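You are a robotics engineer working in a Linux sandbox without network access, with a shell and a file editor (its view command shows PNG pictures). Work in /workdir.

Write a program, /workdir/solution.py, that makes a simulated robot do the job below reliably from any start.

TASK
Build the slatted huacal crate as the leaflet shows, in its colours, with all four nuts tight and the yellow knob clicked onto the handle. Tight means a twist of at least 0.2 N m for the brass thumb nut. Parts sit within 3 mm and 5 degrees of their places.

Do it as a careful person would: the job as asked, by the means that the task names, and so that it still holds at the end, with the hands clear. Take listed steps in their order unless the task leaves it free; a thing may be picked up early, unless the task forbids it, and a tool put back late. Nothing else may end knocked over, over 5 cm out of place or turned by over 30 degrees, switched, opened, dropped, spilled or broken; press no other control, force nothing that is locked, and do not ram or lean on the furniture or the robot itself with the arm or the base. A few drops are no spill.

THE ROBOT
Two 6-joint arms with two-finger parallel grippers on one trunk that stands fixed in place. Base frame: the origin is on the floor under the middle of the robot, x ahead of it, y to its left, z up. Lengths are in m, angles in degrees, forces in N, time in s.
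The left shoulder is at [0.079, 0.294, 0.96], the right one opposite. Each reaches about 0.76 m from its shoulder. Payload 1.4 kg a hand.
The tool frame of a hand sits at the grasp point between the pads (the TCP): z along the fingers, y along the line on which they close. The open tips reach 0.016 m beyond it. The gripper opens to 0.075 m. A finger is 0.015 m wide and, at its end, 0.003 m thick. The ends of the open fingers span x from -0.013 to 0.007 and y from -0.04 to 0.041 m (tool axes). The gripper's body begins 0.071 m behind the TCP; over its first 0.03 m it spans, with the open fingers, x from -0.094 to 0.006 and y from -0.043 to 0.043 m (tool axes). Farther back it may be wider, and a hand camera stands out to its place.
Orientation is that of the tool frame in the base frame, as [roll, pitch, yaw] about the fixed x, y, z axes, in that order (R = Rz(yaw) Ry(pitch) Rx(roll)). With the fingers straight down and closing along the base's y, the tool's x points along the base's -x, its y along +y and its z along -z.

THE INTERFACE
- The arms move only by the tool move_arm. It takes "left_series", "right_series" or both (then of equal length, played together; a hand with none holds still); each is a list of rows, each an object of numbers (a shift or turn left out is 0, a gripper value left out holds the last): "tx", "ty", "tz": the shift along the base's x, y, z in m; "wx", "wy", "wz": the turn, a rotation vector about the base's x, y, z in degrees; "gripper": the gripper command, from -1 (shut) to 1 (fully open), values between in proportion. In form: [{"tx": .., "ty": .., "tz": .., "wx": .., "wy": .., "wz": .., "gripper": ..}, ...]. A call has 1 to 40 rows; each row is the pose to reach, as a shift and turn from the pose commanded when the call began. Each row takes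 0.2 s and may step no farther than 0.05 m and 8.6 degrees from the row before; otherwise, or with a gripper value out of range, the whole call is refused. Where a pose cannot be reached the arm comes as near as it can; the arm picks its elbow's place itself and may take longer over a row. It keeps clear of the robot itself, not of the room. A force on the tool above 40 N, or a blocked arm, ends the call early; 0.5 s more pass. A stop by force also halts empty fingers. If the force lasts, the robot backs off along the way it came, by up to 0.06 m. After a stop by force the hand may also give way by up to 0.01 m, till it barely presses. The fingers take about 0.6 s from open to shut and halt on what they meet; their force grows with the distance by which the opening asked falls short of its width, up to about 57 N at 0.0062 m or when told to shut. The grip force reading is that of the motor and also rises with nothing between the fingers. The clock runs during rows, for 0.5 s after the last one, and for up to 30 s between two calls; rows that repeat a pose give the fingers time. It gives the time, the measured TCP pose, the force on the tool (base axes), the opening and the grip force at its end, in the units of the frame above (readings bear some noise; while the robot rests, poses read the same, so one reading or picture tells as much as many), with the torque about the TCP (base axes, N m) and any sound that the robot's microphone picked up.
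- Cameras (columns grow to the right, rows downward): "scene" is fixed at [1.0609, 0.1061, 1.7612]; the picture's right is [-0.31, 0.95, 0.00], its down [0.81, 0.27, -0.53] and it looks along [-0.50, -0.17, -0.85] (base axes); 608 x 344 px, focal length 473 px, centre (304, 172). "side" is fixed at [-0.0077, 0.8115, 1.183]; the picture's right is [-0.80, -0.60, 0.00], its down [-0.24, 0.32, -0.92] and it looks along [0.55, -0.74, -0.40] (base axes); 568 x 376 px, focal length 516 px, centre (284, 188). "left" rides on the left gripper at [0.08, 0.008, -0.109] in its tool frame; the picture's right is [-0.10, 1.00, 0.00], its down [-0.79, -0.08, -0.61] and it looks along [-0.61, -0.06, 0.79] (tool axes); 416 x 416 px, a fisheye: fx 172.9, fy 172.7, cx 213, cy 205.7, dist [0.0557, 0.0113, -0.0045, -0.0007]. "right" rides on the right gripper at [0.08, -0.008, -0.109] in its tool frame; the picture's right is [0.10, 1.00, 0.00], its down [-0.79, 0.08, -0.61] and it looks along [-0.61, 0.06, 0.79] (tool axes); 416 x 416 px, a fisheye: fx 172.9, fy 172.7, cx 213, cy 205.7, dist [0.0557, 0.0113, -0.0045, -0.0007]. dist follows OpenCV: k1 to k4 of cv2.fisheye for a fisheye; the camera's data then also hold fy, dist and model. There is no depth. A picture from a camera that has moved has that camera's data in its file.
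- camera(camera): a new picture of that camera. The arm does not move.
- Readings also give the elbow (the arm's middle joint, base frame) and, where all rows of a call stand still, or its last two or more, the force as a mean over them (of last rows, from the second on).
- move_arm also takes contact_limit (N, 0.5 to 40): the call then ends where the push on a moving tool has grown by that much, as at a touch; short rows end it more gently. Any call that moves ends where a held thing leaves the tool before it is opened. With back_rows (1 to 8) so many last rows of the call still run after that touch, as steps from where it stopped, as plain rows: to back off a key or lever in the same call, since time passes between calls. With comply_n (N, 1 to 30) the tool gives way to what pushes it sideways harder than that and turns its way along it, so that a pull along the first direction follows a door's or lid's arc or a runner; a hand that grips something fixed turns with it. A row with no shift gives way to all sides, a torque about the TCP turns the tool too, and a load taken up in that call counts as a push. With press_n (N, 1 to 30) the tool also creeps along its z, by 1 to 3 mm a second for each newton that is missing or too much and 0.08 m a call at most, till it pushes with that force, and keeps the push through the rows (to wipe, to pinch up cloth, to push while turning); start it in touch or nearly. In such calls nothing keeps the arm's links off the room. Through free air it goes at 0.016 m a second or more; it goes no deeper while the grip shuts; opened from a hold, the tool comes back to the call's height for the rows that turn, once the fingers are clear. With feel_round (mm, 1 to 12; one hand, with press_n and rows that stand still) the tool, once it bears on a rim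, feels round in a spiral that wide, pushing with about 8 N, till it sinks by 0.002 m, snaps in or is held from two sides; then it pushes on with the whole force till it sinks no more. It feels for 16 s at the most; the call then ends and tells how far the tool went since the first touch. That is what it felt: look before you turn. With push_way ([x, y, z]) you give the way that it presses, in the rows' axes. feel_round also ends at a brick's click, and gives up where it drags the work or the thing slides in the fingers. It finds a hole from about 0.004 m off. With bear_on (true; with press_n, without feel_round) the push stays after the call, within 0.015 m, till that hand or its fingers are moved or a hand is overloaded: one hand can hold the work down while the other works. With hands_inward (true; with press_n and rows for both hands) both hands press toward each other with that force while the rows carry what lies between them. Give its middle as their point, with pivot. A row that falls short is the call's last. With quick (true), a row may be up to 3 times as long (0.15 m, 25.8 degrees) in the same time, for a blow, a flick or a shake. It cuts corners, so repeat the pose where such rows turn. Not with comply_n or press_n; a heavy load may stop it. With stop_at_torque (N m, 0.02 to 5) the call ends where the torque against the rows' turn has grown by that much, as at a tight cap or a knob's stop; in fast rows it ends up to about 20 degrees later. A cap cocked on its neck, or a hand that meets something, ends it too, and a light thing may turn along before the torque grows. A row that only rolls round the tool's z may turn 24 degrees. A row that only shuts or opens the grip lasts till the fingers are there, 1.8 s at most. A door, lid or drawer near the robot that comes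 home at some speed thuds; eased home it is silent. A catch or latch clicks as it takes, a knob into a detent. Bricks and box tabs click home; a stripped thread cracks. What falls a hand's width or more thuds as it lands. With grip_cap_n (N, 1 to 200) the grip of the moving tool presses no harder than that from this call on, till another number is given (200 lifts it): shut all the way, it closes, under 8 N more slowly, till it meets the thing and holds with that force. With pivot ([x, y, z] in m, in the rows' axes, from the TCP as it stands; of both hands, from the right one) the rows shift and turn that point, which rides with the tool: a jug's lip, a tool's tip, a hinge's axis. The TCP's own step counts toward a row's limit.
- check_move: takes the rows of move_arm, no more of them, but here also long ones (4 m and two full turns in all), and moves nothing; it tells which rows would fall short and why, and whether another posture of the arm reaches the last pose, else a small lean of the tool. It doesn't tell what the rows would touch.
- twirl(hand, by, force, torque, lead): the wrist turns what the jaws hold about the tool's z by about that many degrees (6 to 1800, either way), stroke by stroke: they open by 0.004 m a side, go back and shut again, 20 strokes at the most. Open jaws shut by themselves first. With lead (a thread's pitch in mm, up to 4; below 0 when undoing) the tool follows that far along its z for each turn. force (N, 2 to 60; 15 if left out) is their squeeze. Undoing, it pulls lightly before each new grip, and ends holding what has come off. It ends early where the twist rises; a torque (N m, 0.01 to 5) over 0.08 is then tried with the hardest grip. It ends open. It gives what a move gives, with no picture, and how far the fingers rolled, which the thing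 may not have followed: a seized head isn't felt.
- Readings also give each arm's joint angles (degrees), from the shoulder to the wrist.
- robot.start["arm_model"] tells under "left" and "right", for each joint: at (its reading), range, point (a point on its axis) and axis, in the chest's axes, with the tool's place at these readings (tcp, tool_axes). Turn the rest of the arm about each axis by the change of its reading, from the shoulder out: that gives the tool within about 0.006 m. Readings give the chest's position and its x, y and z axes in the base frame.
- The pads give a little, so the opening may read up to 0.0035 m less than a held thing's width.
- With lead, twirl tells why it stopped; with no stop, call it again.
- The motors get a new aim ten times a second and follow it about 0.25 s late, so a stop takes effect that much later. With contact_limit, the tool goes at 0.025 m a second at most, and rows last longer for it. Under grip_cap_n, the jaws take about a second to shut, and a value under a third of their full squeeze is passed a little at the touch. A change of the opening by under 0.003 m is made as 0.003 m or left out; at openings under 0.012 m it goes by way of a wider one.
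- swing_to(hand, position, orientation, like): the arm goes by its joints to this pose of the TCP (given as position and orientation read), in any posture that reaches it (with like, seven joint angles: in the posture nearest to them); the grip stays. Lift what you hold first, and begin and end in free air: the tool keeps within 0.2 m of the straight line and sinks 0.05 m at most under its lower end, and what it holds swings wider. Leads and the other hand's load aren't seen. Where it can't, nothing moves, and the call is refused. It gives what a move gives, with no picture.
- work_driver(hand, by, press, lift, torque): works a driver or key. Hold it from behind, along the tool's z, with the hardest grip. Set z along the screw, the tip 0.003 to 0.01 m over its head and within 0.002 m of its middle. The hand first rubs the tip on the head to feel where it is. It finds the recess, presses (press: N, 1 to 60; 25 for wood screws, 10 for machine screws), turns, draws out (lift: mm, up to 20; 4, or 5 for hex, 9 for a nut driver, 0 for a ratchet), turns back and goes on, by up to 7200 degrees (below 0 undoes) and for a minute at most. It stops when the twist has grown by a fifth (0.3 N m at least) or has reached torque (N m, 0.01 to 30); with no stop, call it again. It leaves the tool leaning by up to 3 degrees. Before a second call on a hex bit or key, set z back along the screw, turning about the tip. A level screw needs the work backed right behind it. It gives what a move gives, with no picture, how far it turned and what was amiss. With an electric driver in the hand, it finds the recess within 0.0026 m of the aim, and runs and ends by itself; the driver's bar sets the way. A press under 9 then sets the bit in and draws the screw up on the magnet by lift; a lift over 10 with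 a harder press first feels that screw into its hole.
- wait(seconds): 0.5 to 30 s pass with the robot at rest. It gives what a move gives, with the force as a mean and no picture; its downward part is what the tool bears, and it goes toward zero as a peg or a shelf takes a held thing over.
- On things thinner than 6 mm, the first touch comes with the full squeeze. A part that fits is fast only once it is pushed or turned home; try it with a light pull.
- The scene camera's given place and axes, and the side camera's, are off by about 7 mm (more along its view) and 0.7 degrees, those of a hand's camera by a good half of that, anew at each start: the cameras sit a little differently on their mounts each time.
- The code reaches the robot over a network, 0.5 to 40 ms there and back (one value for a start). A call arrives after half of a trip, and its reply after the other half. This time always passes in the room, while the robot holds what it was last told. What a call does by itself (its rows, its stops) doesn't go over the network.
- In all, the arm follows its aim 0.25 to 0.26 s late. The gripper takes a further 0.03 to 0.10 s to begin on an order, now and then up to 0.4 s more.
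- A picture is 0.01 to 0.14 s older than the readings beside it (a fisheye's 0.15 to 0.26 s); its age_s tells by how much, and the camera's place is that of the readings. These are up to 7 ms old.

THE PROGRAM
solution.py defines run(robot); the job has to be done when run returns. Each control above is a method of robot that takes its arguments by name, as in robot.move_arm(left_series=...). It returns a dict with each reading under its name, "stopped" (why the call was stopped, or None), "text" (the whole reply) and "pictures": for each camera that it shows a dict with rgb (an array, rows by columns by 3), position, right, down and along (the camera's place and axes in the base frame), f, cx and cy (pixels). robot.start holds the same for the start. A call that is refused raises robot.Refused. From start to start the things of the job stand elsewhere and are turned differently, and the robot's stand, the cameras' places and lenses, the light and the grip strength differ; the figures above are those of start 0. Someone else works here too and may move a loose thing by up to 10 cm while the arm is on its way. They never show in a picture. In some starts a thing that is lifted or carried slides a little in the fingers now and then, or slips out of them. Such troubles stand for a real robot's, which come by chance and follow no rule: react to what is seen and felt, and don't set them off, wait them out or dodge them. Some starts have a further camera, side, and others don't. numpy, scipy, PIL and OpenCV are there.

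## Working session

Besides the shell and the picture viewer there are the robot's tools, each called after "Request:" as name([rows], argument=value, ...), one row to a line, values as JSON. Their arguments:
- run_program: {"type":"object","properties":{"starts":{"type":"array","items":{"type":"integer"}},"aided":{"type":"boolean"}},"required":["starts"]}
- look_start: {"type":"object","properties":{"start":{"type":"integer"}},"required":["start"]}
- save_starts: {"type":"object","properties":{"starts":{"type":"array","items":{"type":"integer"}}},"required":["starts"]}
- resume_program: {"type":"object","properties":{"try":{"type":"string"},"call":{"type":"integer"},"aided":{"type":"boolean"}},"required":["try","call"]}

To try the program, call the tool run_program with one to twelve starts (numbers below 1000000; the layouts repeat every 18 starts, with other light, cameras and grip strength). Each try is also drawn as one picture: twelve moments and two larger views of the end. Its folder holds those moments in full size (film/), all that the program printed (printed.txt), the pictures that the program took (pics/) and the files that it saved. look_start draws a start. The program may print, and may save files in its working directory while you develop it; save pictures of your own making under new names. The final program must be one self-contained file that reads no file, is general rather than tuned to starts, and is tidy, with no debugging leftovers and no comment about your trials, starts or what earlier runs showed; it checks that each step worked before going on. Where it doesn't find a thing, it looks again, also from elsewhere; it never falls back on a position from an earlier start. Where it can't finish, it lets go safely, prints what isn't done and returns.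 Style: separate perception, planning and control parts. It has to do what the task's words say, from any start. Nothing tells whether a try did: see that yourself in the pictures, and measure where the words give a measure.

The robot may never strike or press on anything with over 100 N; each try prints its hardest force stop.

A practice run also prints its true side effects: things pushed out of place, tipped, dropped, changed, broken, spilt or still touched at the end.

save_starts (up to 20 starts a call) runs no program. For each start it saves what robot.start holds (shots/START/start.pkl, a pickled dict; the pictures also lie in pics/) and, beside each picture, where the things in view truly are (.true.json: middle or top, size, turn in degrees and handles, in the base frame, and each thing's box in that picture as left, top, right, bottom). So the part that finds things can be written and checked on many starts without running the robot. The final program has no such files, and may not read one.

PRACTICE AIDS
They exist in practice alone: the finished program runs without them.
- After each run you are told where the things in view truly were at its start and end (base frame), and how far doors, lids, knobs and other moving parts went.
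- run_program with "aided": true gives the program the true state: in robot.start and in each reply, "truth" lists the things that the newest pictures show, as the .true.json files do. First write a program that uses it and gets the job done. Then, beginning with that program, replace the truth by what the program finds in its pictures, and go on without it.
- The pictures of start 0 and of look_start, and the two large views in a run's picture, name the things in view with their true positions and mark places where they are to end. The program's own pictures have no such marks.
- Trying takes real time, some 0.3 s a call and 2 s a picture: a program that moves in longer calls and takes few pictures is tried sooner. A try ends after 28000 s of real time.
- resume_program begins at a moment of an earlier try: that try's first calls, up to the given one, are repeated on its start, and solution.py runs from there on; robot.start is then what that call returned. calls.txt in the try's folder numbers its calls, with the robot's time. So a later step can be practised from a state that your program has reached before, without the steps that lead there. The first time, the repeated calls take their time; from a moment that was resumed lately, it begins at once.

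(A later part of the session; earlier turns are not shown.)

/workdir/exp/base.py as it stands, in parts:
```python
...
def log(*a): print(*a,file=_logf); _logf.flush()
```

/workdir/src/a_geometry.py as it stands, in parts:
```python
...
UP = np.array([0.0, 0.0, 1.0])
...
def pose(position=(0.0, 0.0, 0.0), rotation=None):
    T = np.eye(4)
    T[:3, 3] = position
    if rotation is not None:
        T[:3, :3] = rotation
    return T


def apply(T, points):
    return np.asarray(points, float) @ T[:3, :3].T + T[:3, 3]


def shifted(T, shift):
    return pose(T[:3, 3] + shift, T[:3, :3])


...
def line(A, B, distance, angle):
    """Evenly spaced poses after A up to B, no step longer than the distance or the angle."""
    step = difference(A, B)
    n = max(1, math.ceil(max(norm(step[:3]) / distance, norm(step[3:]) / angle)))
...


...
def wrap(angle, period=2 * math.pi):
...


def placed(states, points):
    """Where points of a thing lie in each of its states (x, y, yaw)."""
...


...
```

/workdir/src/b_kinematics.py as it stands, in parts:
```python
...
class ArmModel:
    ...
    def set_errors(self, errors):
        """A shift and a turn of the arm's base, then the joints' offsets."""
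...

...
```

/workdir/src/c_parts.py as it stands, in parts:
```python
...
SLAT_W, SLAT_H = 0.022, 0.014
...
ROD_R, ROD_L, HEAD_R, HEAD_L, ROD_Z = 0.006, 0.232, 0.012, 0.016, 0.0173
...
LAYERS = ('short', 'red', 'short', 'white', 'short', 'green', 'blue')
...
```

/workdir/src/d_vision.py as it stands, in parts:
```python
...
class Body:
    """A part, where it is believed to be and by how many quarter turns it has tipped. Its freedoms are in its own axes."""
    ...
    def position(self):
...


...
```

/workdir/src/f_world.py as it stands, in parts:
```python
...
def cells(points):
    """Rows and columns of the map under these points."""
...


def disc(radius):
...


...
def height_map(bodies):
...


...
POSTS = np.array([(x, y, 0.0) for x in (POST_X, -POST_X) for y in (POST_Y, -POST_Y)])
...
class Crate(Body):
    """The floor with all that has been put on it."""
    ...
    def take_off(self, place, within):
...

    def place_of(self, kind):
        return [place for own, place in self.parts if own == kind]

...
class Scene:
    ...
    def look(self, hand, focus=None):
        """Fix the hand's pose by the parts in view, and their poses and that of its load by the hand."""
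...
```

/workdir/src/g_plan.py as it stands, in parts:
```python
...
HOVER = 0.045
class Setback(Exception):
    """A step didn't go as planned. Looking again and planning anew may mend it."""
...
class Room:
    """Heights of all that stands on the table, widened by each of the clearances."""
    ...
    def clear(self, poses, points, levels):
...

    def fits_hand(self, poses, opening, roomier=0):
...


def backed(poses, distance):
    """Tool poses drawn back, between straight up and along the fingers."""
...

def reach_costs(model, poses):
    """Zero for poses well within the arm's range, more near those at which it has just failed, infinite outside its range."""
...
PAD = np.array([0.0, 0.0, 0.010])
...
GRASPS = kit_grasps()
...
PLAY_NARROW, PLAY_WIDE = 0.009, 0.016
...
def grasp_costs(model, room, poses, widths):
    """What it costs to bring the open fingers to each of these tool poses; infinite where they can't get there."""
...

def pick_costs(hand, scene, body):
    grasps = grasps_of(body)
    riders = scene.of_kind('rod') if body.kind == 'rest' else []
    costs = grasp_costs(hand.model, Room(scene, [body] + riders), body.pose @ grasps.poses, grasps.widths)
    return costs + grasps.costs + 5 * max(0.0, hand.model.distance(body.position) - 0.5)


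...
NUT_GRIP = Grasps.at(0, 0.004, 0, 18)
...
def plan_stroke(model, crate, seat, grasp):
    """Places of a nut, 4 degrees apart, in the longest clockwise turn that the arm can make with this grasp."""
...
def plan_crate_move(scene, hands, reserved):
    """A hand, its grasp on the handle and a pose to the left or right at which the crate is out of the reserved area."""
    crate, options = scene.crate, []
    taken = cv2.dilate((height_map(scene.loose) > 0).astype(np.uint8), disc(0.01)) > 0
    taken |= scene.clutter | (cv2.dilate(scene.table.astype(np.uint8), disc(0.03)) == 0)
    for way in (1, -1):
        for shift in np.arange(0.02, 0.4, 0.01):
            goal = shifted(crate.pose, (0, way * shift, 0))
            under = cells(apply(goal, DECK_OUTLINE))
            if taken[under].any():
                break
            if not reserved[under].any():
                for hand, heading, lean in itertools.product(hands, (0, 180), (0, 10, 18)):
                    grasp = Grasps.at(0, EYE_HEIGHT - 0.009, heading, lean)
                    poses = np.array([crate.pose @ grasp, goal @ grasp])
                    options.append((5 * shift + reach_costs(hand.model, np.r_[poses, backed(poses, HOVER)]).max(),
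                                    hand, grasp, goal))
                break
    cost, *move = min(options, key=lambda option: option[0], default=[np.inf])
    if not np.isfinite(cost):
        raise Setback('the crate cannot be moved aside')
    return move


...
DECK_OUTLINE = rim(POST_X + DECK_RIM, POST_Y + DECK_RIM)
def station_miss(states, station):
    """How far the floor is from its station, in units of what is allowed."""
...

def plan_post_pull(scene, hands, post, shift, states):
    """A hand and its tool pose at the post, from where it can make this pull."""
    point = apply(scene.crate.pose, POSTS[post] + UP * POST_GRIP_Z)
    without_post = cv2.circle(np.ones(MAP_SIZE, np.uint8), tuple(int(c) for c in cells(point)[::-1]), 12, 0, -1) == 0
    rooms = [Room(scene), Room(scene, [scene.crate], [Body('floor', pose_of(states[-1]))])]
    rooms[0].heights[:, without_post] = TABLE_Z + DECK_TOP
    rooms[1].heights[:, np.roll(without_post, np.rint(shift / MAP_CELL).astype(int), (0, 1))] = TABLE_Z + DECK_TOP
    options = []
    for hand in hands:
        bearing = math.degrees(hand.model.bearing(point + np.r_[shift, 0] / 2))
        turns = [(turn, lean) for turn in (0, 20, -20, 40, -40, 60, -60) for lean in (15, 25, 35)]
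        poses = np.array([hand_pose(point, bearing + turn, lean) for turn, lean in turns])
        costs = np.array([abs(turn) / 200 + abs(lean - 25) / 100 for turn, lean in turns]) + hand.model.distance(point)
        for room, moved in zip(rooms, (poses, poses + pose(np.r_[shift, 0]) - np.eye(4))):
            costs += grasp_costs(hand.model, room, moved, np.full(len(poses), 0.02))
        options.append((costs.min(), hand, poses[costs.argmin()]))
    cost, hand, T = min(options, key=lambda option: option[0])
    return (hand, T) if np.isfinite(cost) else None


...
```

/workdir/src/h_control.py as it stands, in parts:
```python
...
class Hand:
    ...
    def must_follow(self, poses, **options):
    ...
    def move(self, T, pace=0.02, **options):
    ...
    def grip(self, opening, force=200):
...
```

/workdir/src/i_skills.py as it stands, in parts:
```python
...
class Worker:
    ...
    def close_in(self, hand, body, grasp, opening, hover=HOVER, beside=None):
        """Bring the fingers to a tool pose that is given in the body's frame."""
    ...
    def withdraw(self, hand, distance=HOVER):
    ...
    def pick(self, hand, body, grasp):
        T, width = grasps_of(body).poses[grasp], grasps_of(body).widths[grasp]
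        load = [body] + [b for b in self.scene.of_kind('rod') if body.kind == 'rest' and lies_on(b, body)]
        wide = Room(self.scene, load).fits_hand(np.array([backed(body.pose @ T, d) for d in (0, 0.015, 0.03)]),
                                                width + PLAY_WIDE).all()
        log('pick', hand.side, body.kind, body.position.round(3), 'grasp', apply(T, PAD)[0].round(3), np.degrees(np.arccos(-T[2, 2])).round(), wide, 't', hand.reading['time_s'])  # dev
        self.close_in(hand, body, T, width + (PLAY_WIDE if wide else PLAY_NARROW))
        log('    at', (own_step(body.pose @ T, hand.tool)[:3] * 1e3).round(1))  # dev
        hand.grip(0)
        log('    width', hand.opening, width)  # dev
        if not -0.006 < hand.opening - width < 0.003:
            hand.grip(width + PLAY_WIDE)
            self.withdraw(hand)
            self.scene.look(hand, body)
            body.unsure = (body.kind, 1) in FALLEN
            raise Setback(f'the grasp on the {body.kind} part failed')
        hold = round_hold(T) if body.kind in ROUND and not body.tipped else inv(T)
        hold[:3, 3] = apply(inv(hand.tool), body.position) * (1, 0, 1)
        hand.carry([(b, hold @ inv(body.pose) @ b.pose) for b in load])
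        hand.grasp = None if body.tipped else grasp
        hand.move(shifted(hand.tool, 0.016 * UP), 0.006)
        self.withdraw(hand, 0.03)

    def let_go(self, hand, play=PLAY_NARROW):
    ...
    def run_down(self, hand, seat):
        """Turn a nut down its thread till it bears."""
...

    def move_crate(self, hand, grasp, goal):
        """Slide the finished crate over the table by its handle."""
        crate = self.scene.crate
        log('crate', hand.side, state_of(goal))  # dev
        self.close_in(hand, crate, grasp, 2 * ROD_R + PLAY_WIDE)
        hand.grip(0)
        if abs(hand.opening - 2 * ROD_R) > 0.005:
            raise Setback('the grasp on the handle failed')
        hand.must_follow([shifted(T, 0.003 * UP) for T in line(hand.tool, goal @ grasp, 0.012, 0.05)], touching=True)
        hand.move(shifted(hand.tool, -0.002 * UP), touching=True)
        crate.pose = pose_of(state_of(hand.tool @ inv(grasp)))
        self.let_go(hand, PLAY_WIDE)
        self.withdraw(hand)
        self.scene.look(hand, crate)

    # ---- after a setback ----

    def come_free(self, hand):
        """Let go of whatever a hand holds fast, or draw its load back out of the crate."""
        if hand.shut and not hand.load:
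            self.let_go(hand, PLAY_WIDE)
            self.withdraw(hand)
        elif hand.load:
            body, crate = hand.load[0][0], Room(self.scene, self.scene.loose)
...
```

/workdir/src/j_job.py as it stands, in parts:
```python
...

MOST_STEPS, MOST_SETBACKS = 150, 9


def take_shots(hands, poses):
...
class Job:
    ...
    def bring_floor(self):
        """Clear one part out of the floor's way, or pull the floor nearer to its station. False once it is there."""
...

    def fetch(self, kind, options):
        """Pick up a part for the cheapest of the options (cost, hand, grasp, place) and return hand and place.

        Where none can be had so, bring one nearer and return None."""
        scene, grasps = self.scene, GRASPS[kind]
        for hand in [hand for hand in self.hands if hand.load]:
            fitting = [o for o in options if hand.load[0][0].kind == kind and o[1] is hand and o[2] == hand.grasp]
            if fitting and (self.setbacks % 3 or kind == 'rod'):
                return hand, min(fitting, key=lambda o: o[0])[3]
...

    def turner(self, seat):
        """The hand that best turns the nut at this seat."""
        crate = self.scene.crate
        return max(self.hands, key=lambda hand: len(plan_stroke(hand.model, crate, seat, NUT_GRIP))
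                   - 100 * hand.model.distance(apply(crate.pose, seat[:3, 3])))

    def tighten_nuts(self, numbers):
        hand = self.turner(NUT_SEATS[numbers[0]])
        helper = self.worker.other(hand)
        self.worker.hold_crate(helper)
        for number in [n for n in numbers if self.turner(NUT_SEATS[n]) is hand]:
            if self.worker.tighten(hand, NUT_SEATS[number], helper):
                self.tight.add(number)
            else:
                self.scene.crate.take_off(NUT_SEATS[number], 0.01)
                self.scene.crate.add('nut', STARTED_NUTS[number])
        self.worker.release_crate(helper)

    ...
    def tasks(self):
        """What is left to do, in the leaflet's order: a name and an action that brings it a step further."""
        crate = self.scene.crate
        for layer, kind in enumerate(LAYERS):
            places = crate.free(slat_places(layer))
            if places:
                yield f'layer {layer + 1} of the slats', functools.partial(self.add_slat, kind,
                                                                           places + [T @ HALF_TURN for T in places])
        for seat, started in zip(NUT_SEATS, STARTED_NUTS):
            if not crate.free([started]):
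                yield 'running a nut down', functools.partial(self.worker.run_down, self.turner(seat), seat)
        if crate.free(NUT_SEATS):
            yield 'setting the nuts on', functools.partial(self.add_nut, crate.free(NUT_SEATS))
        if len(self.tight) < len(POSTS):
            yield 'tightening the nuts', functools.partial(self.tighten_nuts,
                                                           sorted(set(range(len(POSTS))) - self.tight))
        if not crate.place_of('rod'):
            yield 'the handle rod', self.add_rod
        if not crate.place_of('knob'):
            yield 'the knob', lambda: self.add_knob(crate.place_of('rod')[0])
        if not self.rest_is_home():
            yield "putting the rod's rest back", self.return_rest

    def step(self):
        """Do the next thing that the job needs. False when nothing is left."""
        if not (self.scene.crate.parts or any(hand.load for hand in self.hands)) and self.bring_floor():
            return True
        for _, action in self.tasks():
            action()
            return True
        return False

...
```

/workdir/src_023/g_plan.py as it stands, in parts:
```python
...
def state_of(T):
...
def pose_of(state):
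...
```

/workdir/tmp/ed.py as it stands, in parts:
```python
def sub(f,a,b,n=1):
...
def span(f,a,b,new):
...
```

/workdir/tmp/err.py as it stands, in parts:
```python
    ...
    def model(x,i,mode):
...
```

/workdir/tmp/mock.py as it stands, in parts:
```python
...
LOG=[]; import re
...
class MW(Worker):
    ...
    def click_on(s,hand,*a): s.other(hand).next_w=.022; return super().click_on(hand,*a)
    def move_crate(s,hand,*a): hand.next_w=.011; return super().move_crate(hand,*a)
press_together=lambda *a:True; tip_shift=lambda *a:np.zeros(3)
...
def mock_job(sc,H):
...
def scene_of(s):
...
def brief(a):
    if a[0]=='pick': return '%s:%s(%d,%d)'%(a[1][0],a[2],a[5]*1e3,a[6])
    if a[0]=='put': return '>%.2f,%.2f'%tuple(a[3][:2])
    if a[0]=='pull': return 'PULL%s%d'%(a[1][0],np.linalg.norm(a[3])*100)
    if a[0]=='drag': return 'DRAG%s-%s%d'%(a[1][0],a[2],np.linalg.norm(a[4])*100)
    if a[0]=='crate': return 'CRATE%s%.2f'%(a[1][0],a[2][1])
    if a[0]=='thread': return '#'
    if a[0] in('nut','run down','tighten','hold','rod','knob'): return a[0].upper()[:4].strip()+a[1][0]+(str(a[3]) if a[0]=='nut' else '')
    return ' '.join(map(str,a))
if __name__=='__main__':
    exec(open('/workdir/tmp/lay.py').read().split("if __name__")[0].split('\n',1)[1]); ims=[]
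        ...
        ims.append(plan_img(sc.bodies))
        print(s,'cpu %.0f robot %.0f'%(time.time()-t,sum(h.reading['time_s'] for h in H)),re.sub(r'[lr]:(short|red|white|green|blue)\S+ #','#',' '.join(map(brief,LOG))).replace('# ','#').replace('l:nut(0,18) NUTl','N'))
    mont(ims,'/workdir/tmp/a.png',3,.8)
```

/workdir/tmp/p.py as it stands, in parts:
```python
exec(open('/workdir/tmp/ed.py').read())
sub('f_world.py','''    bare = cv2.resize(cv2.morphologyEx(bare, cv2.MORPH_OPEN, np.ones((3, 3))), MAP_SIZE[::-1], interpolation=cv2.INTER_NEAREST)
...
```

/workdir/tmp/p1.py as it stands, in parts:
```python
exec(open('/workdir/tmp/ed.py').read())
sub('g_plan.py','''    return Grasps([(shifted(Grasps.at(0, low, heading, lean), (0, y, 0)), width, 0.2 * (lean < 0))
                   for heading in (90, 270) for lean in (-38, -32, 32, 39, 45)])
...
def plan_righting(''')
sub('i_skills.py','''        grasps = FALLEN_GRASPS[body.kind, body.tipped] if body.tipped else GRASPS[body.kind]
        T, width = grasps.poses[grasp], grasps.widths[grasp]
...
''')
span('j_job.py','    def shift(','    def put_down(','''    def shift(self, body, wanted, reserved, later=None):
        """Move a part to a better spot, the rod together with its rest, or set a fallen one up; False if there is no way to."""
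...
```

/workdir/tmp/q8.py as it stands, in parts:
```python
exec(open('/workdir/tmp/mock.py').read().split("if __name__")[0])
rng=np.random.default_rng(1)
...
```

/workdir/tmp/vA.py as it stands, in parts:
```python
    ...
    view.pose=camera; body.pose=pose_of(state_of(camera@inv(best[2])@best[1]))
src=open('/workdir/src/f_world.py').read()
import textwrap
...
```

```bash
cd /workdir && cp -r src src_031 && cat tmp/ed.py && python3 - <<'E'
exec(open('/workdir/tmp/ed.py').read())
sub('g_plan.py','''                    options.append((5 * shift + reach_costs(hand.model, np.r_[poses, backed(poses, HOVER)]).max(),
                                    hand, grasp, goal))''','''                    options.append((5 * shift + reach_costs(hand.model, np.r_[poses, backed(poses, HOVER)]).max(),
                                    hand, grasp, 2 * ROD_R, goal))''')
sub('g_plan.py','''    """A hand, its grasp on the handle and a pose to the left or right at which the crate is out of the reserved area."""''',
'''    """A hand, its grasp on the handle, the width there, and a pose for the crate outside the reserved area."""''')
sub('g_plan.py','''def plan_post_pull(''','''def plan_crate_slide(scene, hands, station):
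    """A free hand, its grasp on a top slat, the width there, and a pose for the crate nearer the station; or None."""
    crate, state, held = scene.crate, state_of(scene.crate.pose), [body for hand in hands for body, _ in hand.load]
    top = [(GRASPS[kind], place) for kind, place in crate.parts if kind in LAYERS][-2:]
    grips, widths, costs = (np.concatenate(column) for column in zip(*((place @ grasps.poses, grasps.widths, grasps.costs)
                                                                       for grasps, place in top)))
    starts = {hand: costs + grasp_costs(hand.model, Room(scene, held), crate.pose @ grips, widths)
              for hand in hands if not hand.load}
    taken = (height_map([body for body in scene.loose if body not in held]) > 0) | scene.clutter
    taken = cv2.dilate(taken.astype(np.uint8), disc(0.004)) > 0
    way = np.r_[station[:2] - state[:2], wrap(station[2] - state[2], math.pi)]
    goals = state + way * np.array(list(itertools.product((1, 0.7, 0.4, 0), repeat=3)))
    for goal in sorted(goals, key=lambda goal: round(station_miss(goal, station), 1)):
        if station_miss(goal, station) > station_miss(state, station) - 0.8:
            break
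        if starts and not taken[cells(placed(np.linspace(state, goal, 9)[1:], DECK_OUTLINE))].any():
            room = Room(scene, held + [crate], [Body('floor', pose_of(goal), crate.shape)])
            totals = {hand: start + grasp_costs(hand.model, room, pose_of(goal) @ grips, widths)
                      for hand, start in starts.items()}
            hand = min(totals, key=lambda hand: totals[hand].min())
            if np.isfinite(totals[hand].min()):
                return hand, grips[totals[hand].argmin()], widths[totals[hand].argmin()], pose_of(goal)
    return None


def plan_post_pull(''')
sub('i_skills.py','''        wide = Room(self.scene, load).fits_hand(np.array([backed(body.pose @ T, d) for d in (0, 0.015, 0.03)]),
                                                width + PLAY_WIDE).all()
        log('pick', hand.side, body.kind, body.position.round(3), 'grasp', apply(T, PAD)[0].round(3), np.degrees(np.arccos(-T[2, 2])).round(), wide, 't', hand.reading['time_s'])  # dev
        self.close_in(hand, body, T, width + (PLAY_WIDE if wide else PLAY_NARROW))
''','''        log('pick', hand.side, body.kind, body.position.round(3), 'grasp', apply(T, PAD)[0].round(3), np.degrees(np.arccos(-T[2, 2])).round(), 't', hand.reading['time_s'])  # dev
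        self.close_in(hand, body, T, width + finger_play(Room(self.scene, load), body.pose @ T, width))
''')
sub('g_plan.py','''def pick_costs(''','''def finger_play(room, T, width):
    """How much wider than a part the fingers open on their way to this tool pose."""
    roomy = room.fits_hand(np.array([backed(T, d) for d in (0, 0.015, 0.03)]), width + PLAY_WIDE).all()
    return PLAY_WIDE if roomy else PLAY_NARROW


def pick_costs(''')
span('i_skills.py','    def move_crate(','    # ---- after a setback','''    def move_crate(self, hand, grasp, width, goal):
        """Take the crate by its handle or a top slat, and slide it over the table."""
        crate = self.scene.crate
        log('crate', hand.side, state_of(goal), 'from', state_of(crate.pose), 'grasp', grasp[:3, 3], width)  # dev
        play = finger_play(self.room(hand), crate.pose @ grasp, width)
        self.close_in(hand, crate, grasp, width + play)
        hand.grip(0)
        if abs(hand.opening - width) > 0.005:
            raise Setback('the grasp on the crate failed')
        grasp = inv(crate.pose) @ hand.tool
        way = [shifted(T @ grasp, 0.003 * UP) for T in line(crate.pose, goal, 0.012, 0.05)]
        try:
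            hand.must_follow(way, touching=True)
            hand.move(shifted(hand.tool, -0.002 * UP), touching=True)
        finally:
            crate.pose = pose_of(state_of(hand.tool @ inv(grasp)))
        log('    slid', state_of(crate.pose), hand.force, hand.torque)  # dev
        self.let_go(hand, play)
        self.withdraw(hand)
        self.scene.look(hand, crate)
        log('    now', state_of(crate.pose))  # dev

''')
sub('j_job.py','''    def fetch(self''','''    def square_crate(self):
        """Slide the crate back if it has strayed from its station, most exactly for the handle. False if it stays."""
        crate, handle_next = self.scene.crate, len(self.tight) == len(POSTS)
        station = self.station + handle_next * HANDLE_SHIFT
        slack = 1.2 if self.setbacks > 2 else 3 if not handle_next else 2 if crate.place_of('rod') else 1.2
        if crate.place_of('knob') or station_miss(state_of(crate.pose), station) < slack:
            return False
        slide = plan_crate_slide(self.scene, self.hands, station)
        if slide:
            self.worker.move_crate(*slide)
        return bool(slide)

    def fetch(self''')
sub('j_job.py','''MOST_STEPS, MOST_SETBACKS = 150, 9
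''','''MOST_STEPS, MOST_SETBACKS = 150, 9
HANDLE_SHIFT = np.array([0.01, 0.012, -0.035])
''')
span('j_job.py','    def turner(self','    def tighten_nuts','''    def turner(self, seat):
        """The hand that best turns the nut at this seat, as a rule the one at that end of the crate."""
        crate = self.scene.crate
        strokes = {hand: len(plan_stroke(hand.model, crate, seat, NUT_GRIP)) for hand in self.hands}
        end = np.sign(seat[0, 3] * crate.pose[1, 0])
        able = [hand for hand in self.hands if strokes[hand] >= 12]
        if not able:
            raise Setback('a nut is out of reach')
        return max(able, key=lambda hand: strokes[hand] + 15 * end * hand.model.sign)

    def run_nut_down(self, seat):
        self.worker.run_down(self.turner(seat), seat)

''')
sub('j_job.py',"functools.partial(self.worker.run_down, self.turner(seat), seat)","functools.partial(self.run_nut_down, seat)")
sub('j_job.py','''        if not (self.scene.crate.parts or any(hand.load for hand in self.hands)) and self.bring_floor():
            return True
''','''        if self.scene.crate.parts:
            if self.square_crate():
                return True
        elif not any(hand.load for hand in self.hands) and self.bring_floor():
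            return True
''')
E
grep -n "def relocate" -A32 src/e_detect.py src/d_vision.py | cut -d- -f3- | cut -c1-150; grep -n "def line" -A8 src/a_geometry.py; grep -n "class Body" -A25 src/c_parts.py
```

```text
def sub(f,a,b,n=1):
    f='/workdir/src/'+f; s=open(f).read(); assert s.count(a)>=1,(f,a); open(f,'w').write(s.replace(a,b,n))
def span(f,a,b,new):
    f='/workdir/src/'+f; s=open(f).read(); i=s.index(a); j=s.index(b,i+1) if b else len(s); open(f,'w').write(s[:i]+new+s[j:])
src/e_detect.py:252:def relocate(view, picture, body):
    """The pose, up to a hand's width and more from where it was, at which a body best shows its colours."""
    copy = Body(body.kind, body.pose, body.shape)
    for distance, angle, count in ((0.13, 0.45, 11), (0.03, 0.2, 5), (0.008, 0.06, 3)):
        steps = slide_steps(distance, count, angle, 3)
        scores = hue_scores(view, picture, copy, steps) - 0.2 * norm(steps * (1, 1, 0.1), axis=1)
        copy.pose = slid(copy.pose, steps[scores.argmax()])
    return copy
80:def line(A, B, distance, angle):
81-    """Evenly spaced poses after A up to B, no step longer than the distance or the angle."""
82-    step = difference(A, B)
83-    n = max(1, math.ceil(max(norm(step[:3]) / distance, norm(step[3:]) / angle)))
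84-    return np.array([displaced(A, step * k / n) for k in range(1, n + 1)])
85-
86-
87-def yaw_of(T):
88-    return math.atan2(T[1, 0], T[0, 0])
```

```bash
cd /workdir && python3 - <<'E'
s=open('tmp/mock.py').read()
s=s.replace("def move_crate(s,hand,*a): hand.next_w=.011; return super().move_crate(hand,*a)","def move_crate(s,hand,*a): hand.next_w=a[1]-.001; return super().move_crate(hand,*a)")
s=s.replace("return 'CRATE%s%.2f'%(a[1][0],a[2][1])","return 'CRATE%s(%.3f,%.3f,%d|%d)'%(a[1][0],a[2][0],a[2][1],np.degrees(a[2][2])%180,a[7]*1e3)")
open('tmp/mock.py','w').write(s)
E
cat > tmp/mock2.py <<'E'
exec(open('/workdir/tmp/mock.py').read().split("if __name__")[0])
import copy
for s in map(int,sys.argv[1:]):
  rng=np.random.default_rng(s)
  sc,H=scene_of(s); J=mock_job(sc,H); LOG.clear(); t=time.time(); last=-1
  try:
    for k in range(120):
        n=len(sc.crate.parts)+len(J.tight)
        if sc.crate.parts and n!=last and rng.random()<.3 and not sc.crate.place_of('knob'):
            taken=cv2.dilate((height_map(sc.loose)>0).astype(np.uint8),disc(.01))>0
            for _ in range(100):
                a=rng.uniform(0,7); st=state_of(sc.crate.pose)+np.r_[rng.uniform(.04,.1)*np.array([np.cos(a),np.sin(a)]),rng.uniform(-.7,.7)]
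                c=cells(placed(st,np.vstack([DECK_OUTLINE*k for k in (1,.8,.6,.4,.2)])))
                if not taken[c].any() and sc.table[c].all():
                    sc.crate.pose=pose_of(st); LOG.append(('\n  MOVED%d(%.3f,%.3f,%d)'%(n,st[0],st[1],np.degrees(st[2])%180),)); break
        last=n
        if not J.step(): break
  except Setback as e: LOG.append(('SETBACK',e))
  print(s,'cpu %.0f'%(time.time()-t),re.sub(r'[lr]:(short|red|white|green|blue)\S+ #','#',' '.join(map(brief,LOG))).replace('# ','#').replace('l:nut(0,18) NUTl','N'),flush=True)
E
(python3 tmp/mock2.py 0 2 3 > tmp/o1.txt 2>&1 &  python3 tmp/mock2.py 5 6 7 > tmp/o2.txt 2>&1; wait); cat tmp/o1.txt tmp/o2.txt
```

```text
0 cpu 20 r:rest(70,18) >0.40,-0.60 l:nut(0,0) >0.40,0.30 l:red(-47,45) >0.38,0.46 PULLr16 PULLr16 PULLr4 ##
  MOVED2(0.412,0.047,116) CRATEl(0.370,0.035,90|22) #######
  MOVED9(0.410,0.023,108) CRATEr(0.370,0.035,90|22) #
  MOVED10(0.440,0.018,73) CRATEl(0.370,0.035,90|22) ##
  MOVED12(0.394,-0.032,74) CRATEl(0.370,0.035,90|22) ##N53 RUNl N53 RUNr N52 RUNl l:nut(0,39) NUTl36 RUNr HOLDr TIGHl TIGHl HOLDl TIGHr TIGHr CRATEl(0.380,0.047,87|34) r:rod(-114,32) RODr HOLDl l:knob(0,32) >0.40,0.30 l:knob(0,38) KNOBl CRATEl(0.380,0.177,87|12) r:rest(-70,18) >0.41,-0.07
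2 cpu 26 r:rest(-70,18) >0.32,-0.62 l:green(5,18) >0.40,0.30 r:nut(0,0) >0.38,-0.30 r:nut(0,0) >0.38,-0.36 l:white(5,18) >0.42,0.40 l:red(5,25) >0.36,0.42 PULLl16 PULLl4 l:nut(0,0) >0.38,0.24 l:red(-5,18) >0.60,0.20 #
  MOVED1(0.421,0.060,102) CRATEr(0.385,0.035,93|22) ##
  MOVED3(0.358,-0.059,108) CRATEr(0.370,0.035,90|22) ##
  MOVED5(0.409,-0.010,124) CRATEr(0.370,0.035,90|22) ###
  MOVED8(0.409,0.070,120) CRATEl(0.370,0.035,90|22) ######N53 RUNl r:nut(0,18) NUTr52 RUNr r:nut(0,18) NUTr52 RUNr r:nut(0,39) NUTr38 RUNl HOLDr TIGHl TIGHl HOLDl TIGHr TIGHr CRATEl(0.380,0.047,87|34) r:rod(-114,32) RODr HOLDl r:knob(0,0) >0.42,-0.12 l:knob(0,38) KNOBl CRATEl(0.380,0.137,87|12) r:rest(-70,18) >0.36,-0.12
3 cpu 26 r:rest(-70,18) >0.40,-0.42 r:blue(0,18) >0.38,-0.26 r:short(0,18) >0.28,-0.28 DRAGr-short6 PULLl12 PULLr4 #
  MOVED1(0.364,0.125,95) r:short(0,18) >0.42,-0.04 #
  MOVED2(0.383,0.082,87) #CRATEl(0.370,0.035,90|22) #####
  MOVED8(0.315,0.111,96) CRATEl(0.370,0.035,90|22) ###
  MOVED11(0.353,-0.020,109) CRATEl(0.370,0.035,90|22) ##
  MOVED13(0.441,-0.001,104) CRATEl(0.370,0.035,90|22) #N53 RUNl N53 RUNr N52 RUNl l:nut(0,25) NUTl29 
  MOVED18(0.430,0.014,88) CRATEl(0.370,0.035,90|34) RUNr HOLDr TIGHl TIGHl 
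  MOVED20(0.344,0.104,81) CRATEr(0.370,0.035,90|34) HOLDl TIGHr TIGHr CRATEl(0.380,0.047,87|34) r:rod(-114,32) RODr HOLDl 
  MOVED23(0.406,0.128,108) CRATEl(0.380,0.047,87|34) l:knob(0,25) >0.40,0.30 l:knob(0,38) KNOBl CRATEr(0.380,-0.063,87|12) r:rest(70,39) >0.33,0.18
5 cpu 24 r:rest(-70,0) >0.30,-0.44 r:blue(0,18) >0.40,-0.26 l:nut(0,0) >0.36,0.26 l:red(5,25) >0.34,0.52 PULLl12 PULLr9 ####
  MOVED4(0.434,0.063,83) CRATEl(0.370,0.035,90|22) #
  MOVED5(0.464,0.068,102) CRATEl(0.370,0.035,90|22) #
  MOVED6(0.429,0.012,89) CRATEl(0.370,0.035,90|22) ##
  MOVED8(0.443,0.070,119) CRATEl(0.370,0.035,90|22) #
  MOVED9(0.462,0.034,51) CRATEr(0.370,0.035,90|22) ##
  MOVED11(0.412,0.001,75) CRATEl(0.370,0.035,90|22) ###N52 
  MOVED15(0.465,0.045,56) RUNl N52 RUNr l:nut(0,39) NUTl28 SETBACK a nut is out of reach
6 cpu 25 r:rest(-70,18) >0.42,-0.26 l:nut(0,0) >0.40,0.32 r:blue(0,18) >0.48,-0.28 r:blue(0,18) >0.28,-0.26 PULLl16 PULLl16 PULLl2 ##########
  MOVED10(0.453,0.063,48) CRATEl(0.370,0.035,89|22) ####
  MOVED14(0.381,0.125,84) CRATEr(0.370,0.035,89|34) N53 RUNr N53 
  MOVED16(0.388,0.102,110) RUNl N53 RUNl N38 
  MOVED18(0.436,0.092,105) CRATEl(0.370,0.035,90|34) RUNr HOLDl TIGHr TIGHr HOLDr TIGHl TIGHl CRATEl(0.380,0.047,87|34) r:rod(-114,32) RODr HOLDl r:knob(0,25) >0.52,0.02 l:knob(0,38) KNOBl CRATEl(0.380,0.407,87|12) r:rest(-70,18) >0.35,0.16
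7 cpu 25 r:rest(70,18) >0.44,-0.42 l:nut(0,0) >0.44,0.28 l:white(-5,18) >0.32,0.32 r:nut(0,0) >0.34,-0.22 PULLr12 PULLl16 PULLl6 ####
  MOVED4(0.446,-0.007,87) CRATEl(0.370,0.035,90|22) ##
  MOVED6(0.439,0.053,87) CRATEl(0.370,0.035,90|22) #####
  MOVED11(0.421,0.039,105) CRATEl(0.370,0.035,90|22) #
  MOVED12(0.396,0.084,120) CRATEl(0.370,0.035,90|22) ##r:nut(0,18) NUTr53 RUNr N52 RUNl N52 
  MOVED17(0.423,0.001,128) RUNl l:nut(0,39) NUTl28 RUNr SETBACK the crate is out of reach
```

```bash
cd /workdir && cat > tmp/m2.py <<'E'
exec(open('/workdir/tmp/mock.py').read().split("if __name__")[0])
J=state('031_start86',1561); H=J.hands; sc=J.scene; crate=sc.crate
for h in H: h.model.set_errors(np.zeros(12))
top = [(GRASPS[kind], place) for kind, place in crate.parts if kind in LAYERS][-2:]
grips=np.concatenate([p@g.poses for g,p in top]); widths=np.concatenate([g.widths for g,p in top])
for st in ((.37,.035,90),(.465,.045,56),(.423,.001,128),(.388,.102,110)):
    crate.pose=pose_of((st[0],st[1],np.radians(st[2])))
    print(st)
    for h in H:
        P=crate.pose@grips
        r=np.isfinite(np.maximum(reach_costs(h.model,P),reach_costs(h.model,backed(P,HOVER)))); c=np.isfinite(grasp_costs(h.model,Room(sc),P,widths))
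        print(h.side,' '.join(''.join('#' if c[i] else 'r' if r[i] else '.' for i in range(k,k+7)) for k in range(0,56,7)))
    print(plan_crate_slide(sc,H,np.array([.37,.035,np.pi/2])) is not None)
E
python3 tmp/m2.py
```

```text
(0.37, 0.035, 90)
left rrrrrr# r...... ....... r###### ..rrrrr ....... ....... ..#####
right ....rr# ...#### ....... ....... rrrrrrr rr##### ....... .......
False
(0.465, 0.045, 56)
left ..rrrrr ....... ....... ....... ..rrrrr ....... ....... .......
right ....... .....rr ....... ....... .rrrrrr .rrrrrr r...... .......
False
(0.423, 0.001, 128)
left rrrrrrr ....... rrr.... rrrrrrr ....... ....... ....... ....rrr
right ..rrrrr .....rr ....... ....... .rrrrrr ....... ....... .......
False
(0.388, 0.102, 110)
left rrrrrrr ....... ....... rrrrrrr .rrrrrr ....... ....... .rrrrrr
right .....rr ......r ....... ....... .rrrrrr ..rrrrr ....... .......
False
```

```bash
cd /workdir && python3 - <<'E'
exec(open('/workdir/tmp/ed.py').read())
span('g_plan.py','def plan_crate_slide(','def plan_post_pull(','''def plan_crate_slide(scene, hands, station):
    """A free hand, its grasp on a top slat, the width there, and a pose for the crate nearer the station; or None."""
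    crate, state, held = scene.crate, state_of(scene.crate.pose), [body for hand in hands for body, _ in hand.load]
    takers = [(hand, GRASPS[kind], place) for kind, place in [part for part in crate.parts if part[0] in LAYERS][-2:]
              for hand in hands if not hand.load]

    def costs_at(T):
        for hand, grasps, place in takers:
            room = Room(scene, held + [crate], [crate.without(place, T)])
            yield grasps.costs + grasp_costs(hand.model, room, T @ place @ grasps.poses, grasps.widths)

    taken = (height_map([body for body in scene.loose if body not in held]) > 0) | scene.clutter
    taken = cv2.dilate(taken.astype(np.uint8), disc(0.004)) > 0
    way, starts = np.r_[station[:2] - state[:2], wrap(station[2] - state[2], math.pi)], list(costs_at(crate.pose))
    goals = [goal for goal in state + way * np.array(list(itertools.product((1, 0.7, 0.4, 0), repeat=3)))
             if station_miss(goal, station) < station_miss(state, station) - 0.8
             and not taken[cells(placed(np.linspace(state, goal, 9)[1:], DECK_OUTLINE))].any()]
    for goal in sorted(goals, key=lambda goal: round(station_miss(goal, station), 1)):
        options = [((start + end).min(), (start + end).argmin(), *taker)
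                   for taker, start, end in zip(takers, starts, costs_at(pose_of(goal)))]
        cost, *best = min(options, key=lambda option: option[0], default=[np.inf])
        if np.isfinite(cost):
            g, hand, grasps, place = best
            return hand, place @ grasps.poses[g], grasps.widths[g], pose_of(goal)
    return None


''')
sub('f_world.py','''    def place_of(self''','''    def without(self, place, T):
        """A copy at another pose that lacks one part."""
        copy = Crate('floor', T)
        copy.parts = self.parts
        copy.take_off(place, 0.005)
        return copy

    def place_of(self''')
E
python3 tmp/m2.py | grep -v "left\|right"; (python3 tmp/mock2.py 5 6 8 10 11 > tmp/o1.txt 2>&1 &  python3 tmp/mock2.py 7 9 12 13 14 > tmp/o2.txt 2>&1; wait); cat tmp/o1.txt tmp/o2.txt
```

```text
(0.37, 0.035, 90)
False
(0.465, 0.045, 56)
True
(0.423, 0.001, 128)
True
(0.388, 0.102, 110)
True
5 cpu 33 r:rest(-70,0) >0.30,-0.44 r:blue(0,18) >0.40,-0.26 l:nut(0,0) >0.36,0.26 l:red(5,25) >0.34,0.52 PULLl12 PULLr9 ####
  MOVED4(0.434,0.063,83) CRATEl(0.370,0.035,90|22) #
  MOVED5(0.464,0.068,102) CRATEr(0.370,0.035,90|22) #
  MOVED6(0.429,0.012,89) CRATEr(0.370,0.035,90|22) ##
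  MOVED8(0.443,0.070,119) CRATEl(0.370,0.035,90|22) #
  MOVED9(0.462,0.034,51) CRATEl(0.370,0.035,90|22) ##
  MOVED11(0.412,0.001,75) CRATEl(0.370,0.035,90|22) ###N52 
  MOVED15(0.465,0.045,56) CRATEr(0.370,0.035,90|34) RUNl N52 RUNl l:nut(0,39) NUTl44 RUNr l:nut(0,25) NUTl30 RUNr HOLDr TIGHl TIGHl HOLDl TIGHr TIGHr CRATEr(0.380,0.047,87|14) r:rod(-114,32) RODr HOLDl l:knob(0,32) >0.40,0.30 l:knob(0,38) KNOBl CRATEl(0.380,0.247,87|12) r:rest(-70,18) >0.39,-0.00
6 cpu 34 r:rest(-70,18) >0.42,-0.26 l:nut(0,0) >0.40,0.32 r:blue(0,18) >0.48,-0.28 r:blue(0,18) >0.28,-0.26 PULLl16 PULLl16 PULLl2 ##########
  MOVED10(0.453,0.063,48) CRATEl(0.370,0.035,89|22) ####
  MOVED14(0.381,0.125,84) CRATEr(0.370,0.035,89|34) N53 RUNr N53 
  MOVED16(0.388,0.102,110) CRATEr(0.370,0.035,90|14) RUNl N53 RUNl l:nut(0,25) NUTl30 
  MOVED18(0.417,0.024,85) CRATEr(0.370,0.035,90|14) RUNr HOLDl TIGHr TIGHr HOLDr TIGHl TIGHl CRATEr(0.380,0.047,87|14) r:rod(-114,32) RODr HOLDl r:knob(0,25) >0.52,0.02 l:knob(0,38) KNOBl CRATEl(0.380,0.407,87|12) r:rest(-70,18) >0.35,0.16
Traceback (most recent call last):
  File "/workdir/tmp/mock2.py", line 5, in <module>
    sc,H=scene_of(s); J=mock_job(sc,H); LOG.clear(); t=time.time(); last=-1
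         ~~~~~~~~^^^
  File "<string>", line 31, in scene_of
KeyError: 8
7 cpu 32 r:rest(70,18) >0.44,-0.42 l:nut(0,0) >0.44,0.28 l:white(-5,18) >0.32,0.32 r:nut(0,0) >0.34,-0.22 PULLr12 PULLl16 PULLl6 ####
  MOVED4(0.446,-0.007,87) CRATEl(0.370,0.035,90|22) ##
  MOVED6(0.439,0.053,87) CRATEl(0.370,0.035,90|22) #####
  MOVED11(0.421,0.039,105) CRATEl(0.370,0.035,90|22) #
  MOVED12(0.396,0.084,120) CRATEl(0.370,0.035,90|22) ##r:nut(0,18) NUTr53 RUNr N52 RUNl N52 
  MOVED17(0.423,0.001,128) CRATEr(0.370,0.035,90|14) RUNl N52 RUNr HOLDr TIGHl TIGHl HOLDl TIGHr TIGHr CRATEr(0.380,0.047,87|14) r:rod(-114,32) RODr HOLDl l:knob(0,45) >0.40,0.30 l:knob(0,38) KNOBl CRATEl(0.380,0.197,87|12) r:rest(-70,18) >0.37,-0.05
9 cpu 39 r:rest(-70,10) >0.32,-0.44 l:nut(0,0) >0.40,0.30 PULLr9 PULLl16 l:red(5,18) >0.38,0.36 ##
  MOVED2(0.467,0.042,123) #
  MOVED3(0.398,0.047,88) #
  MOVED4(0.487,0.003,111) CRATEl(0.370,0.035,90|22) ###
  MOVED7(0.396,-0.016,112) CRATEl(0.370,0.035,90|22) #######N53 
  MOVED15(0.408,0.000,54) CRATEr(0.370,0.035,89|34) RUNl N53 
  MOVED16(0.413,0.056,68) CRATEr(0.370,0.035,90|34) RUNr N52 RUNl l:nut(0,25) NUTl32 RUNr HOLDr TIGHl TIGHl HOLDl TIGHr TIGHr 
  MOVED22(0.453,0.055,75) CRATEr(0.380,0.047,87|34) r:rod(-114,32) RODr HOLDl 
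  MOVED23(0.412,0.127,101) CRATEl(0.380,0.047,87|34) r:knob(0,0) >0.44,-0.12 l:knob(0,38) KNOBl CRATEr(0.380,-0.153,87|12) r:rest(70,32) >0.36,0.10
12 cpu 36 r:rest(-70,18) >0.62,-0.22 l:short(0,18) >0.36,0.32 l:nut(0,0) >0.44,0.36 l:nut(0,39) >0.34,0.38 PULLr16 PULLl12 PULLl2 #
  MOVED1(0.427,0.050,65) #CRATEl(0.372,0.039,82|22) #
  MOVED3(0.411,0.029,85) CRATEl(0.372,0.035,90|22) #
  MOVED4(0.463,0.051,55) CRATEr(0.372,0.035,90|22) #####
  MOVED9(0.468,0.049,60) CRATEl(0.372,0.035,90|22) DRAGl-short12 ####
  MOVED13(0.414,0.051,121) CRATEr(0.372,0.035,90|14) #N53 RUNl N53 RUNl N53 RUNr l:nut(0,32) NUTl34 RUNr HOLDr TIGHl TIGHl 
  MOVED20(0.460,0.048,58) CRATEr(0.372,0.035,90|34) HOLDl TIGHr TIGHr CRATEr(0.382,0.047,87|14) r:rod(-114,32) RODr HOLDl l:knob(0,38) KNOBl CRATEl(0.382,0.247,87|12) r:rest(-70,18) >0.42,-0.00
13 cpu 30 r:rest(70,18) >0.38,-0.52 r:blue(0,18) >0.34,-0.28 l:nut(0,0) >0.38,0.32 l:nut(0,0) >0.34,0.28 l:red(-5,18) >0.38,0.38 PULLl12 PULLr9 l:white(-5,25) >0.56,0.14 ####
  MOVED4(0.457,0.080,95) CRATEl(0.370,0.035,90|22) #
  MOVED5(0.407,0.010,85) CRATEl(0.370,0.035,90|22) ####
  MOVED9(0.428,-0.004,69) CRATEl(0.370,0.035,90|22) #####N53 
  MOVED15(0.371,0.108,107) CRATEr(0.370,0.035,90|14) RUNr N52 RUNl N52 RUNl l:nut(0,25) NUTl30 
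  MOVED18(0.396,-0.018,55) CRATEr(0.370,0.035,90|14) RUNr HOLDr TIGHl TIGHl HOLDl TIGHr TIGHr CRATEr(0.380,0.047,87|14) r:rod(-114,32) RODr HOLDl r:knob(0,0) >0.46,-0.12 l:knob(0,38) KNOBl CRATEl(0.380,0.127,87|12) r:rest(-70,18) >0.39,-0.12
14 cpu 27 r:rest(70,18) >0.38,-0.60 r:nut(0,0) >0.38,-0.28 l:white(5,18) >0.36,0.34 l:red(-5,39) >0.48,0.42 PULLr16 PULLr16 PULLl16 #########DRAGr-short10 ###
  MOVED12(0.448,0.058,88) CRATEl(0.394,0.035,90|22) ##N53 RUNl N53 RUNl r:nut(0,18) NUTr53 
  MOVED17(0.438,0.116,62) CRATEl(0.394,0.035,90|14) RUNr l:nut(0,39) NUTl32 
  MOVED18(0.477,0.052,128) CRATEl(0.394,0.035,90|34) RUNr HOLDl TIGHr TIGHr HOLDr TIGHl TIGHl CRATEr(0.404,0.047,87|14) r:rod(-114,39) RODr HOLDl r:knob(0,32) >0.36,0.24 l:knob(0,38) KNOBl CRATEl(0.404,0.167,87|12) r:rest(-70,18) >0.40,-0.08
```

```bash
cd /workdir && python3 - <<'E'
exec(open('/workdir/tmp/ed.py').read())
sub('g_plan.py','''            yield grasps.costs + grasp_costs(hand.model, room, T @ place @ grasps.poses, grasps.widths)''','''            costs = grasp_costs(hand.model, room, T @ place @ grasps.poses, grasps.widths)
            yield costs + grasps.costs + 0.3 * (grasps.widths < SLAT_W)''')
E
cat tmp/cs.sh; cat tmp/cs.py 2>/dev/null || ls tmp; cat tmp/replay.py; sed -n 190,262p src/e_detect.py
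```

```text
#!/bin/bash
cd /workdir; python3 tmp/cs.py $1 0 2 $2 $3 & python3 tmp/cs.py $1 1 2 $2 $3; wait
python3 - <<'P'
import pickle,numpy as np
r=sum((pickle.load(open(f'/workdir/tmp/cs_{p}.pkl','rb')) for p in (0,1)),[])
for k in (0,1):
    q=[x for x in r if x[2]==k]; e=np.array([x[3] for x in q])
    print('perturbed' if k else 'exact',len(q),'>3mm',(e>3).sum(),'>8mm',(e>8).sum(),'median %.2f'%np.median(e),'t %.2f'%np.mean([x[4] for x in q]),[(x[0],x[1],round(x[3]),x[5],x[6]) for x in q if x[3]>3][:25])
P
"""stress test of crate looks: cs.py variantfile part nparts [every]"""
import sys
exec(open('/workdir/tmp/cb.py').read())
if sys.argv[1]!='-': exec(open(sys.argv[1]).read())
part,nparts=int(sys.argv[2]),int(sys.argv[3]); every=int(sys.argv[4]) if len(sys.argv)>4 else 1; size=float(sys.argv[5]) if len(sys.argv)>5 else 0.012
Scene.missing=lambda s:[]; Scene._look_at_load=lambda *a:None
res=[]
for s in (54,56,57,59,60,61,62,64,65,70,71)[part::nparts]:
    run=f'030_start{s}'; R=Run(run); C=[c for c in cases(R) if c['first'] and (c['later'] and miss(c['own'],c['ref'])<2.5) and not (s==64 and c['l']['n']>470)]
    for c in C[::every]:
        l=c['l']; rng=np.random.default_rng(l['n']+s)
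        for k in range(2):
            sc,h,f=R.setup(l); sc.crate.pose=l['after'][1].copy(); h.correct(); T0=h.tool
            h.correct(pose(l['after'][0][:3,3]-T0[:3,3]))
            if k:
                a=rng.uniform(0,2*np.pi); d=size*np.array([np.cos(a),np.sin(a),rng.uniform(-.4,.4)])
                h.correct(pose(d)); sc.crate.pose=sc.crate.pose@pose(rotation=rot_z(rng.uniform(-.02,.02)))
            t=time.process_time(); sc.look(h,f); t=time.process_time()-t
            e=miss(inv(sc.crate.pose)@h.tool,c['own']); res.append((s,l['n'],k,e,t,len(l['parts']),l['bodies'][l['load'][0][0]][0] if l['load'] else '-'))
pickle.dump(res,open(f'/workdir/tmp/cs_{part}.pkl','wb'))
"""replay a run with its own solution.py; record the state before each look"""
import os,sys,pickle,time
os.environ.setdefault('OPENBLAS_NUM_THREADS','1')
import cv2, numpy as np
run=sys.argv[1]; d=f'/workdir/bench/{run}'; os.makedirs(d,exist_ok=True); os.chdir(d)
f=open(f'/workdir/runs/{run}/log.pkl','rb')
class End(BaseException): pass
def nxt():
    try: n,name,kw,r=pickle.load(f)
    except EOFError: raise End()
    for p in r.get('pictures',{}).values(): p['rgb']=cv2.imdecode(p.pop('png'),1)
    return name,r
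class Robot:
    class Refused(Exception): pass
    def __init__(s): s.start=nxt()[1]; s.n=0
    def __getattr__(s,name):
        def call(**kw):
            k,r=nxt(); s.n+=1
            if k!=name: print('diverged',s.n,k,name); raise End()
            return r
        return call
G={'__name__':'sol'}; exec(compile(open(f'/workdir/runs/{run}/solution.py').read(),'sol','exec'),G)
G['Rec']=lambda r:r; G['dump_state']=lambda *a:None
out=[]; look=G['Scene'].look
def rec(self,hand,focus=None):
    B=self.bodies; fr=sys._getframe(1); chain=[]
    while fr and len(chain)<6: chain.append(fr.f_code.co_name); fr=fr.f_back
    out.append(dict(n=hand.robot.n+1,side=hand.side,focus=B.index(focus) if focus in B else None,errors=hand.model.errors.copy(),drift=hand.model.drift.copy(),mount=hand.mount,
        reading={k:v for k,v in hand.reading.items() if k not in('pictures','text','truth')},load=[(B.index(b),T.copy()) for b,T in hand.load],bodies=[(b.kind,b.pose.copy()) for b in B],parts=list(self.crate.parts),chain=chain))
    v=look(self,hand,focus); out[-1].update(after=(hand.tool,self.crate.pose.copy(),[b.pose.copy() for b,_ in hand.load])); return v
G['Scene'].look=rec
try: G['run'](Robot())
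except End: pass
pickle.dump(out,open('looks.pkl','wb')); print(run,len(out),out[-1]['n'],time.process_time())


def hue_picture(view, load):
    """The hue of each pixel, or -1 where the gripper or its load is in the way."""
    hidden = np.zeros_like(view.usable)
    for body in load:
        outline = cv2.convexHull(np.rint(view.pixels(apply(body.pose, body.shape.edges[:, :3]))).astype(np.int32))
        cv2.fillConvexPoly(hidden, outline, 1)
    return np.where(view.usable > cv2.dilate(hidden, np.ones((7, 7))), hues(view.rgb), -1)


def hue_scores(view, picture, body, steps):
    """How well the body and the table round it show their colours if it has slid by each of these steps (x, y, yaw)."""
    eye, corners = view.pose[:3, 3], body.shape.edges[:, :3]
    low, high = corners.min(0) - (0.025, 0.025, 0.01), corners.max(0) + (0.025, 0.025, 0)
    rays = unit(apply(body.pose, np.random.default_rng(0).uniform(low, high, (1200, 3))) - eye)
    depth, _, colour, _ = cast(eye, rays, [body])
    points = eye + depth[:, None] * rays - body.position
    near = norm(points[:, :2], axis=1) < body.shape.radius + 0.08
    points, expected, scores = points[near], hues(colour[near]), []
    for part in np.array_split(steps, 1 + len(steps) // 400):
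        xy = placed(part, points)
        uv = view.pixels(np.dstack([xy, np.broadcast_to(points[:, 2], xy.shape[:2])]) + body.position)
        column, row = np.moveaxis(np.clip(np.rint(uv).astype(int), 0, np.array(picture.shape[::-1]) - 1), -1, 0)
        seen = picture[row, column]
        scores.append(((seen == expected).sum(1) + 10) / ((seen >= 0).sum(1) + 30))
    return np.concatenate(scores)


def slide_steps(distance, count, angle, turns):
    shifts = np.linspace(-distance, distance, 2 * count + 1)
    return np.stack(np.meshgrid(shifts, shifts, np.linspace(-angle, angle, 2 * turns + 1)), -1).reshape(-1, 3)


def slid(T, step):
    return displaced(T, np.array([step[0], step[1], 0, 0, 0, step[2]]))


def align_by_colour(view, picture, crate):
    """The edges of stacked slats all look alike, so their colours have to tell which one is which."""
    steps = slide_steps(0.012, 3, 0.04, 1)
    crate.pose = slid(crate.pose, steps[(hue_scores(view, picture, crate, steps) - 0.025 * steps.any(1)).argmax()])


def fit_aside(view, picture, body, others):
    """Long edges still fit a body that has slid along them, so the fit is tried to each side as long as that gets better."""
    def attempt(camera, T):
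        view.pose, body.pose = camera, T
        (matched,), (shown,) = fit(view, [body], (0.002, 0), (4, 2), others).agreement()
        colours = hue_scores(view, picture, body, np.zeros((1, 3)))[0] if body.parts else 0
        return matched / (shown + 10) + colours, view.pose, body.pose

    best, ways = attempt(view.pose, body.pose), 0.012 * np.vstack([np.eye(3)[:2], -np.eye(3)[:2]])
    for _ in range(3):
        aside = max((attempt(best[1], best[2] @ pose(way)) for way in ways), key=lambda result: result[0])
        if aside[0] < best[0] + 0.02:
            break
        log('      aside %.2f %.2f' % (best[0], aside[0]), (own_step(best[2], aside[2])[:2] * 1e3).round())  # dev
        best = aside
    _, view.pose, body.pose = best


def relocate(view, picture, body):
    """The pose, up to a hand's width and more from where it was, at which a body best shows its colours."""
    copy = Body(body.kind, body.pose, body.shape)
    for distance, angle, count in ((0.13, 0.45, 11), (0.03, 0.2, 5), (0.008, 0.06, 3)):
        steps = slide_steps(distance, count, angle, 3)
        scores = hue_scores(view, picture, copy, steps) - 0.2 * norm(steps * (1, 1, 0.1), axis=1)
        copy.pose = slid(copy.pose, steps[scores.argmax()])
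    return copy
```

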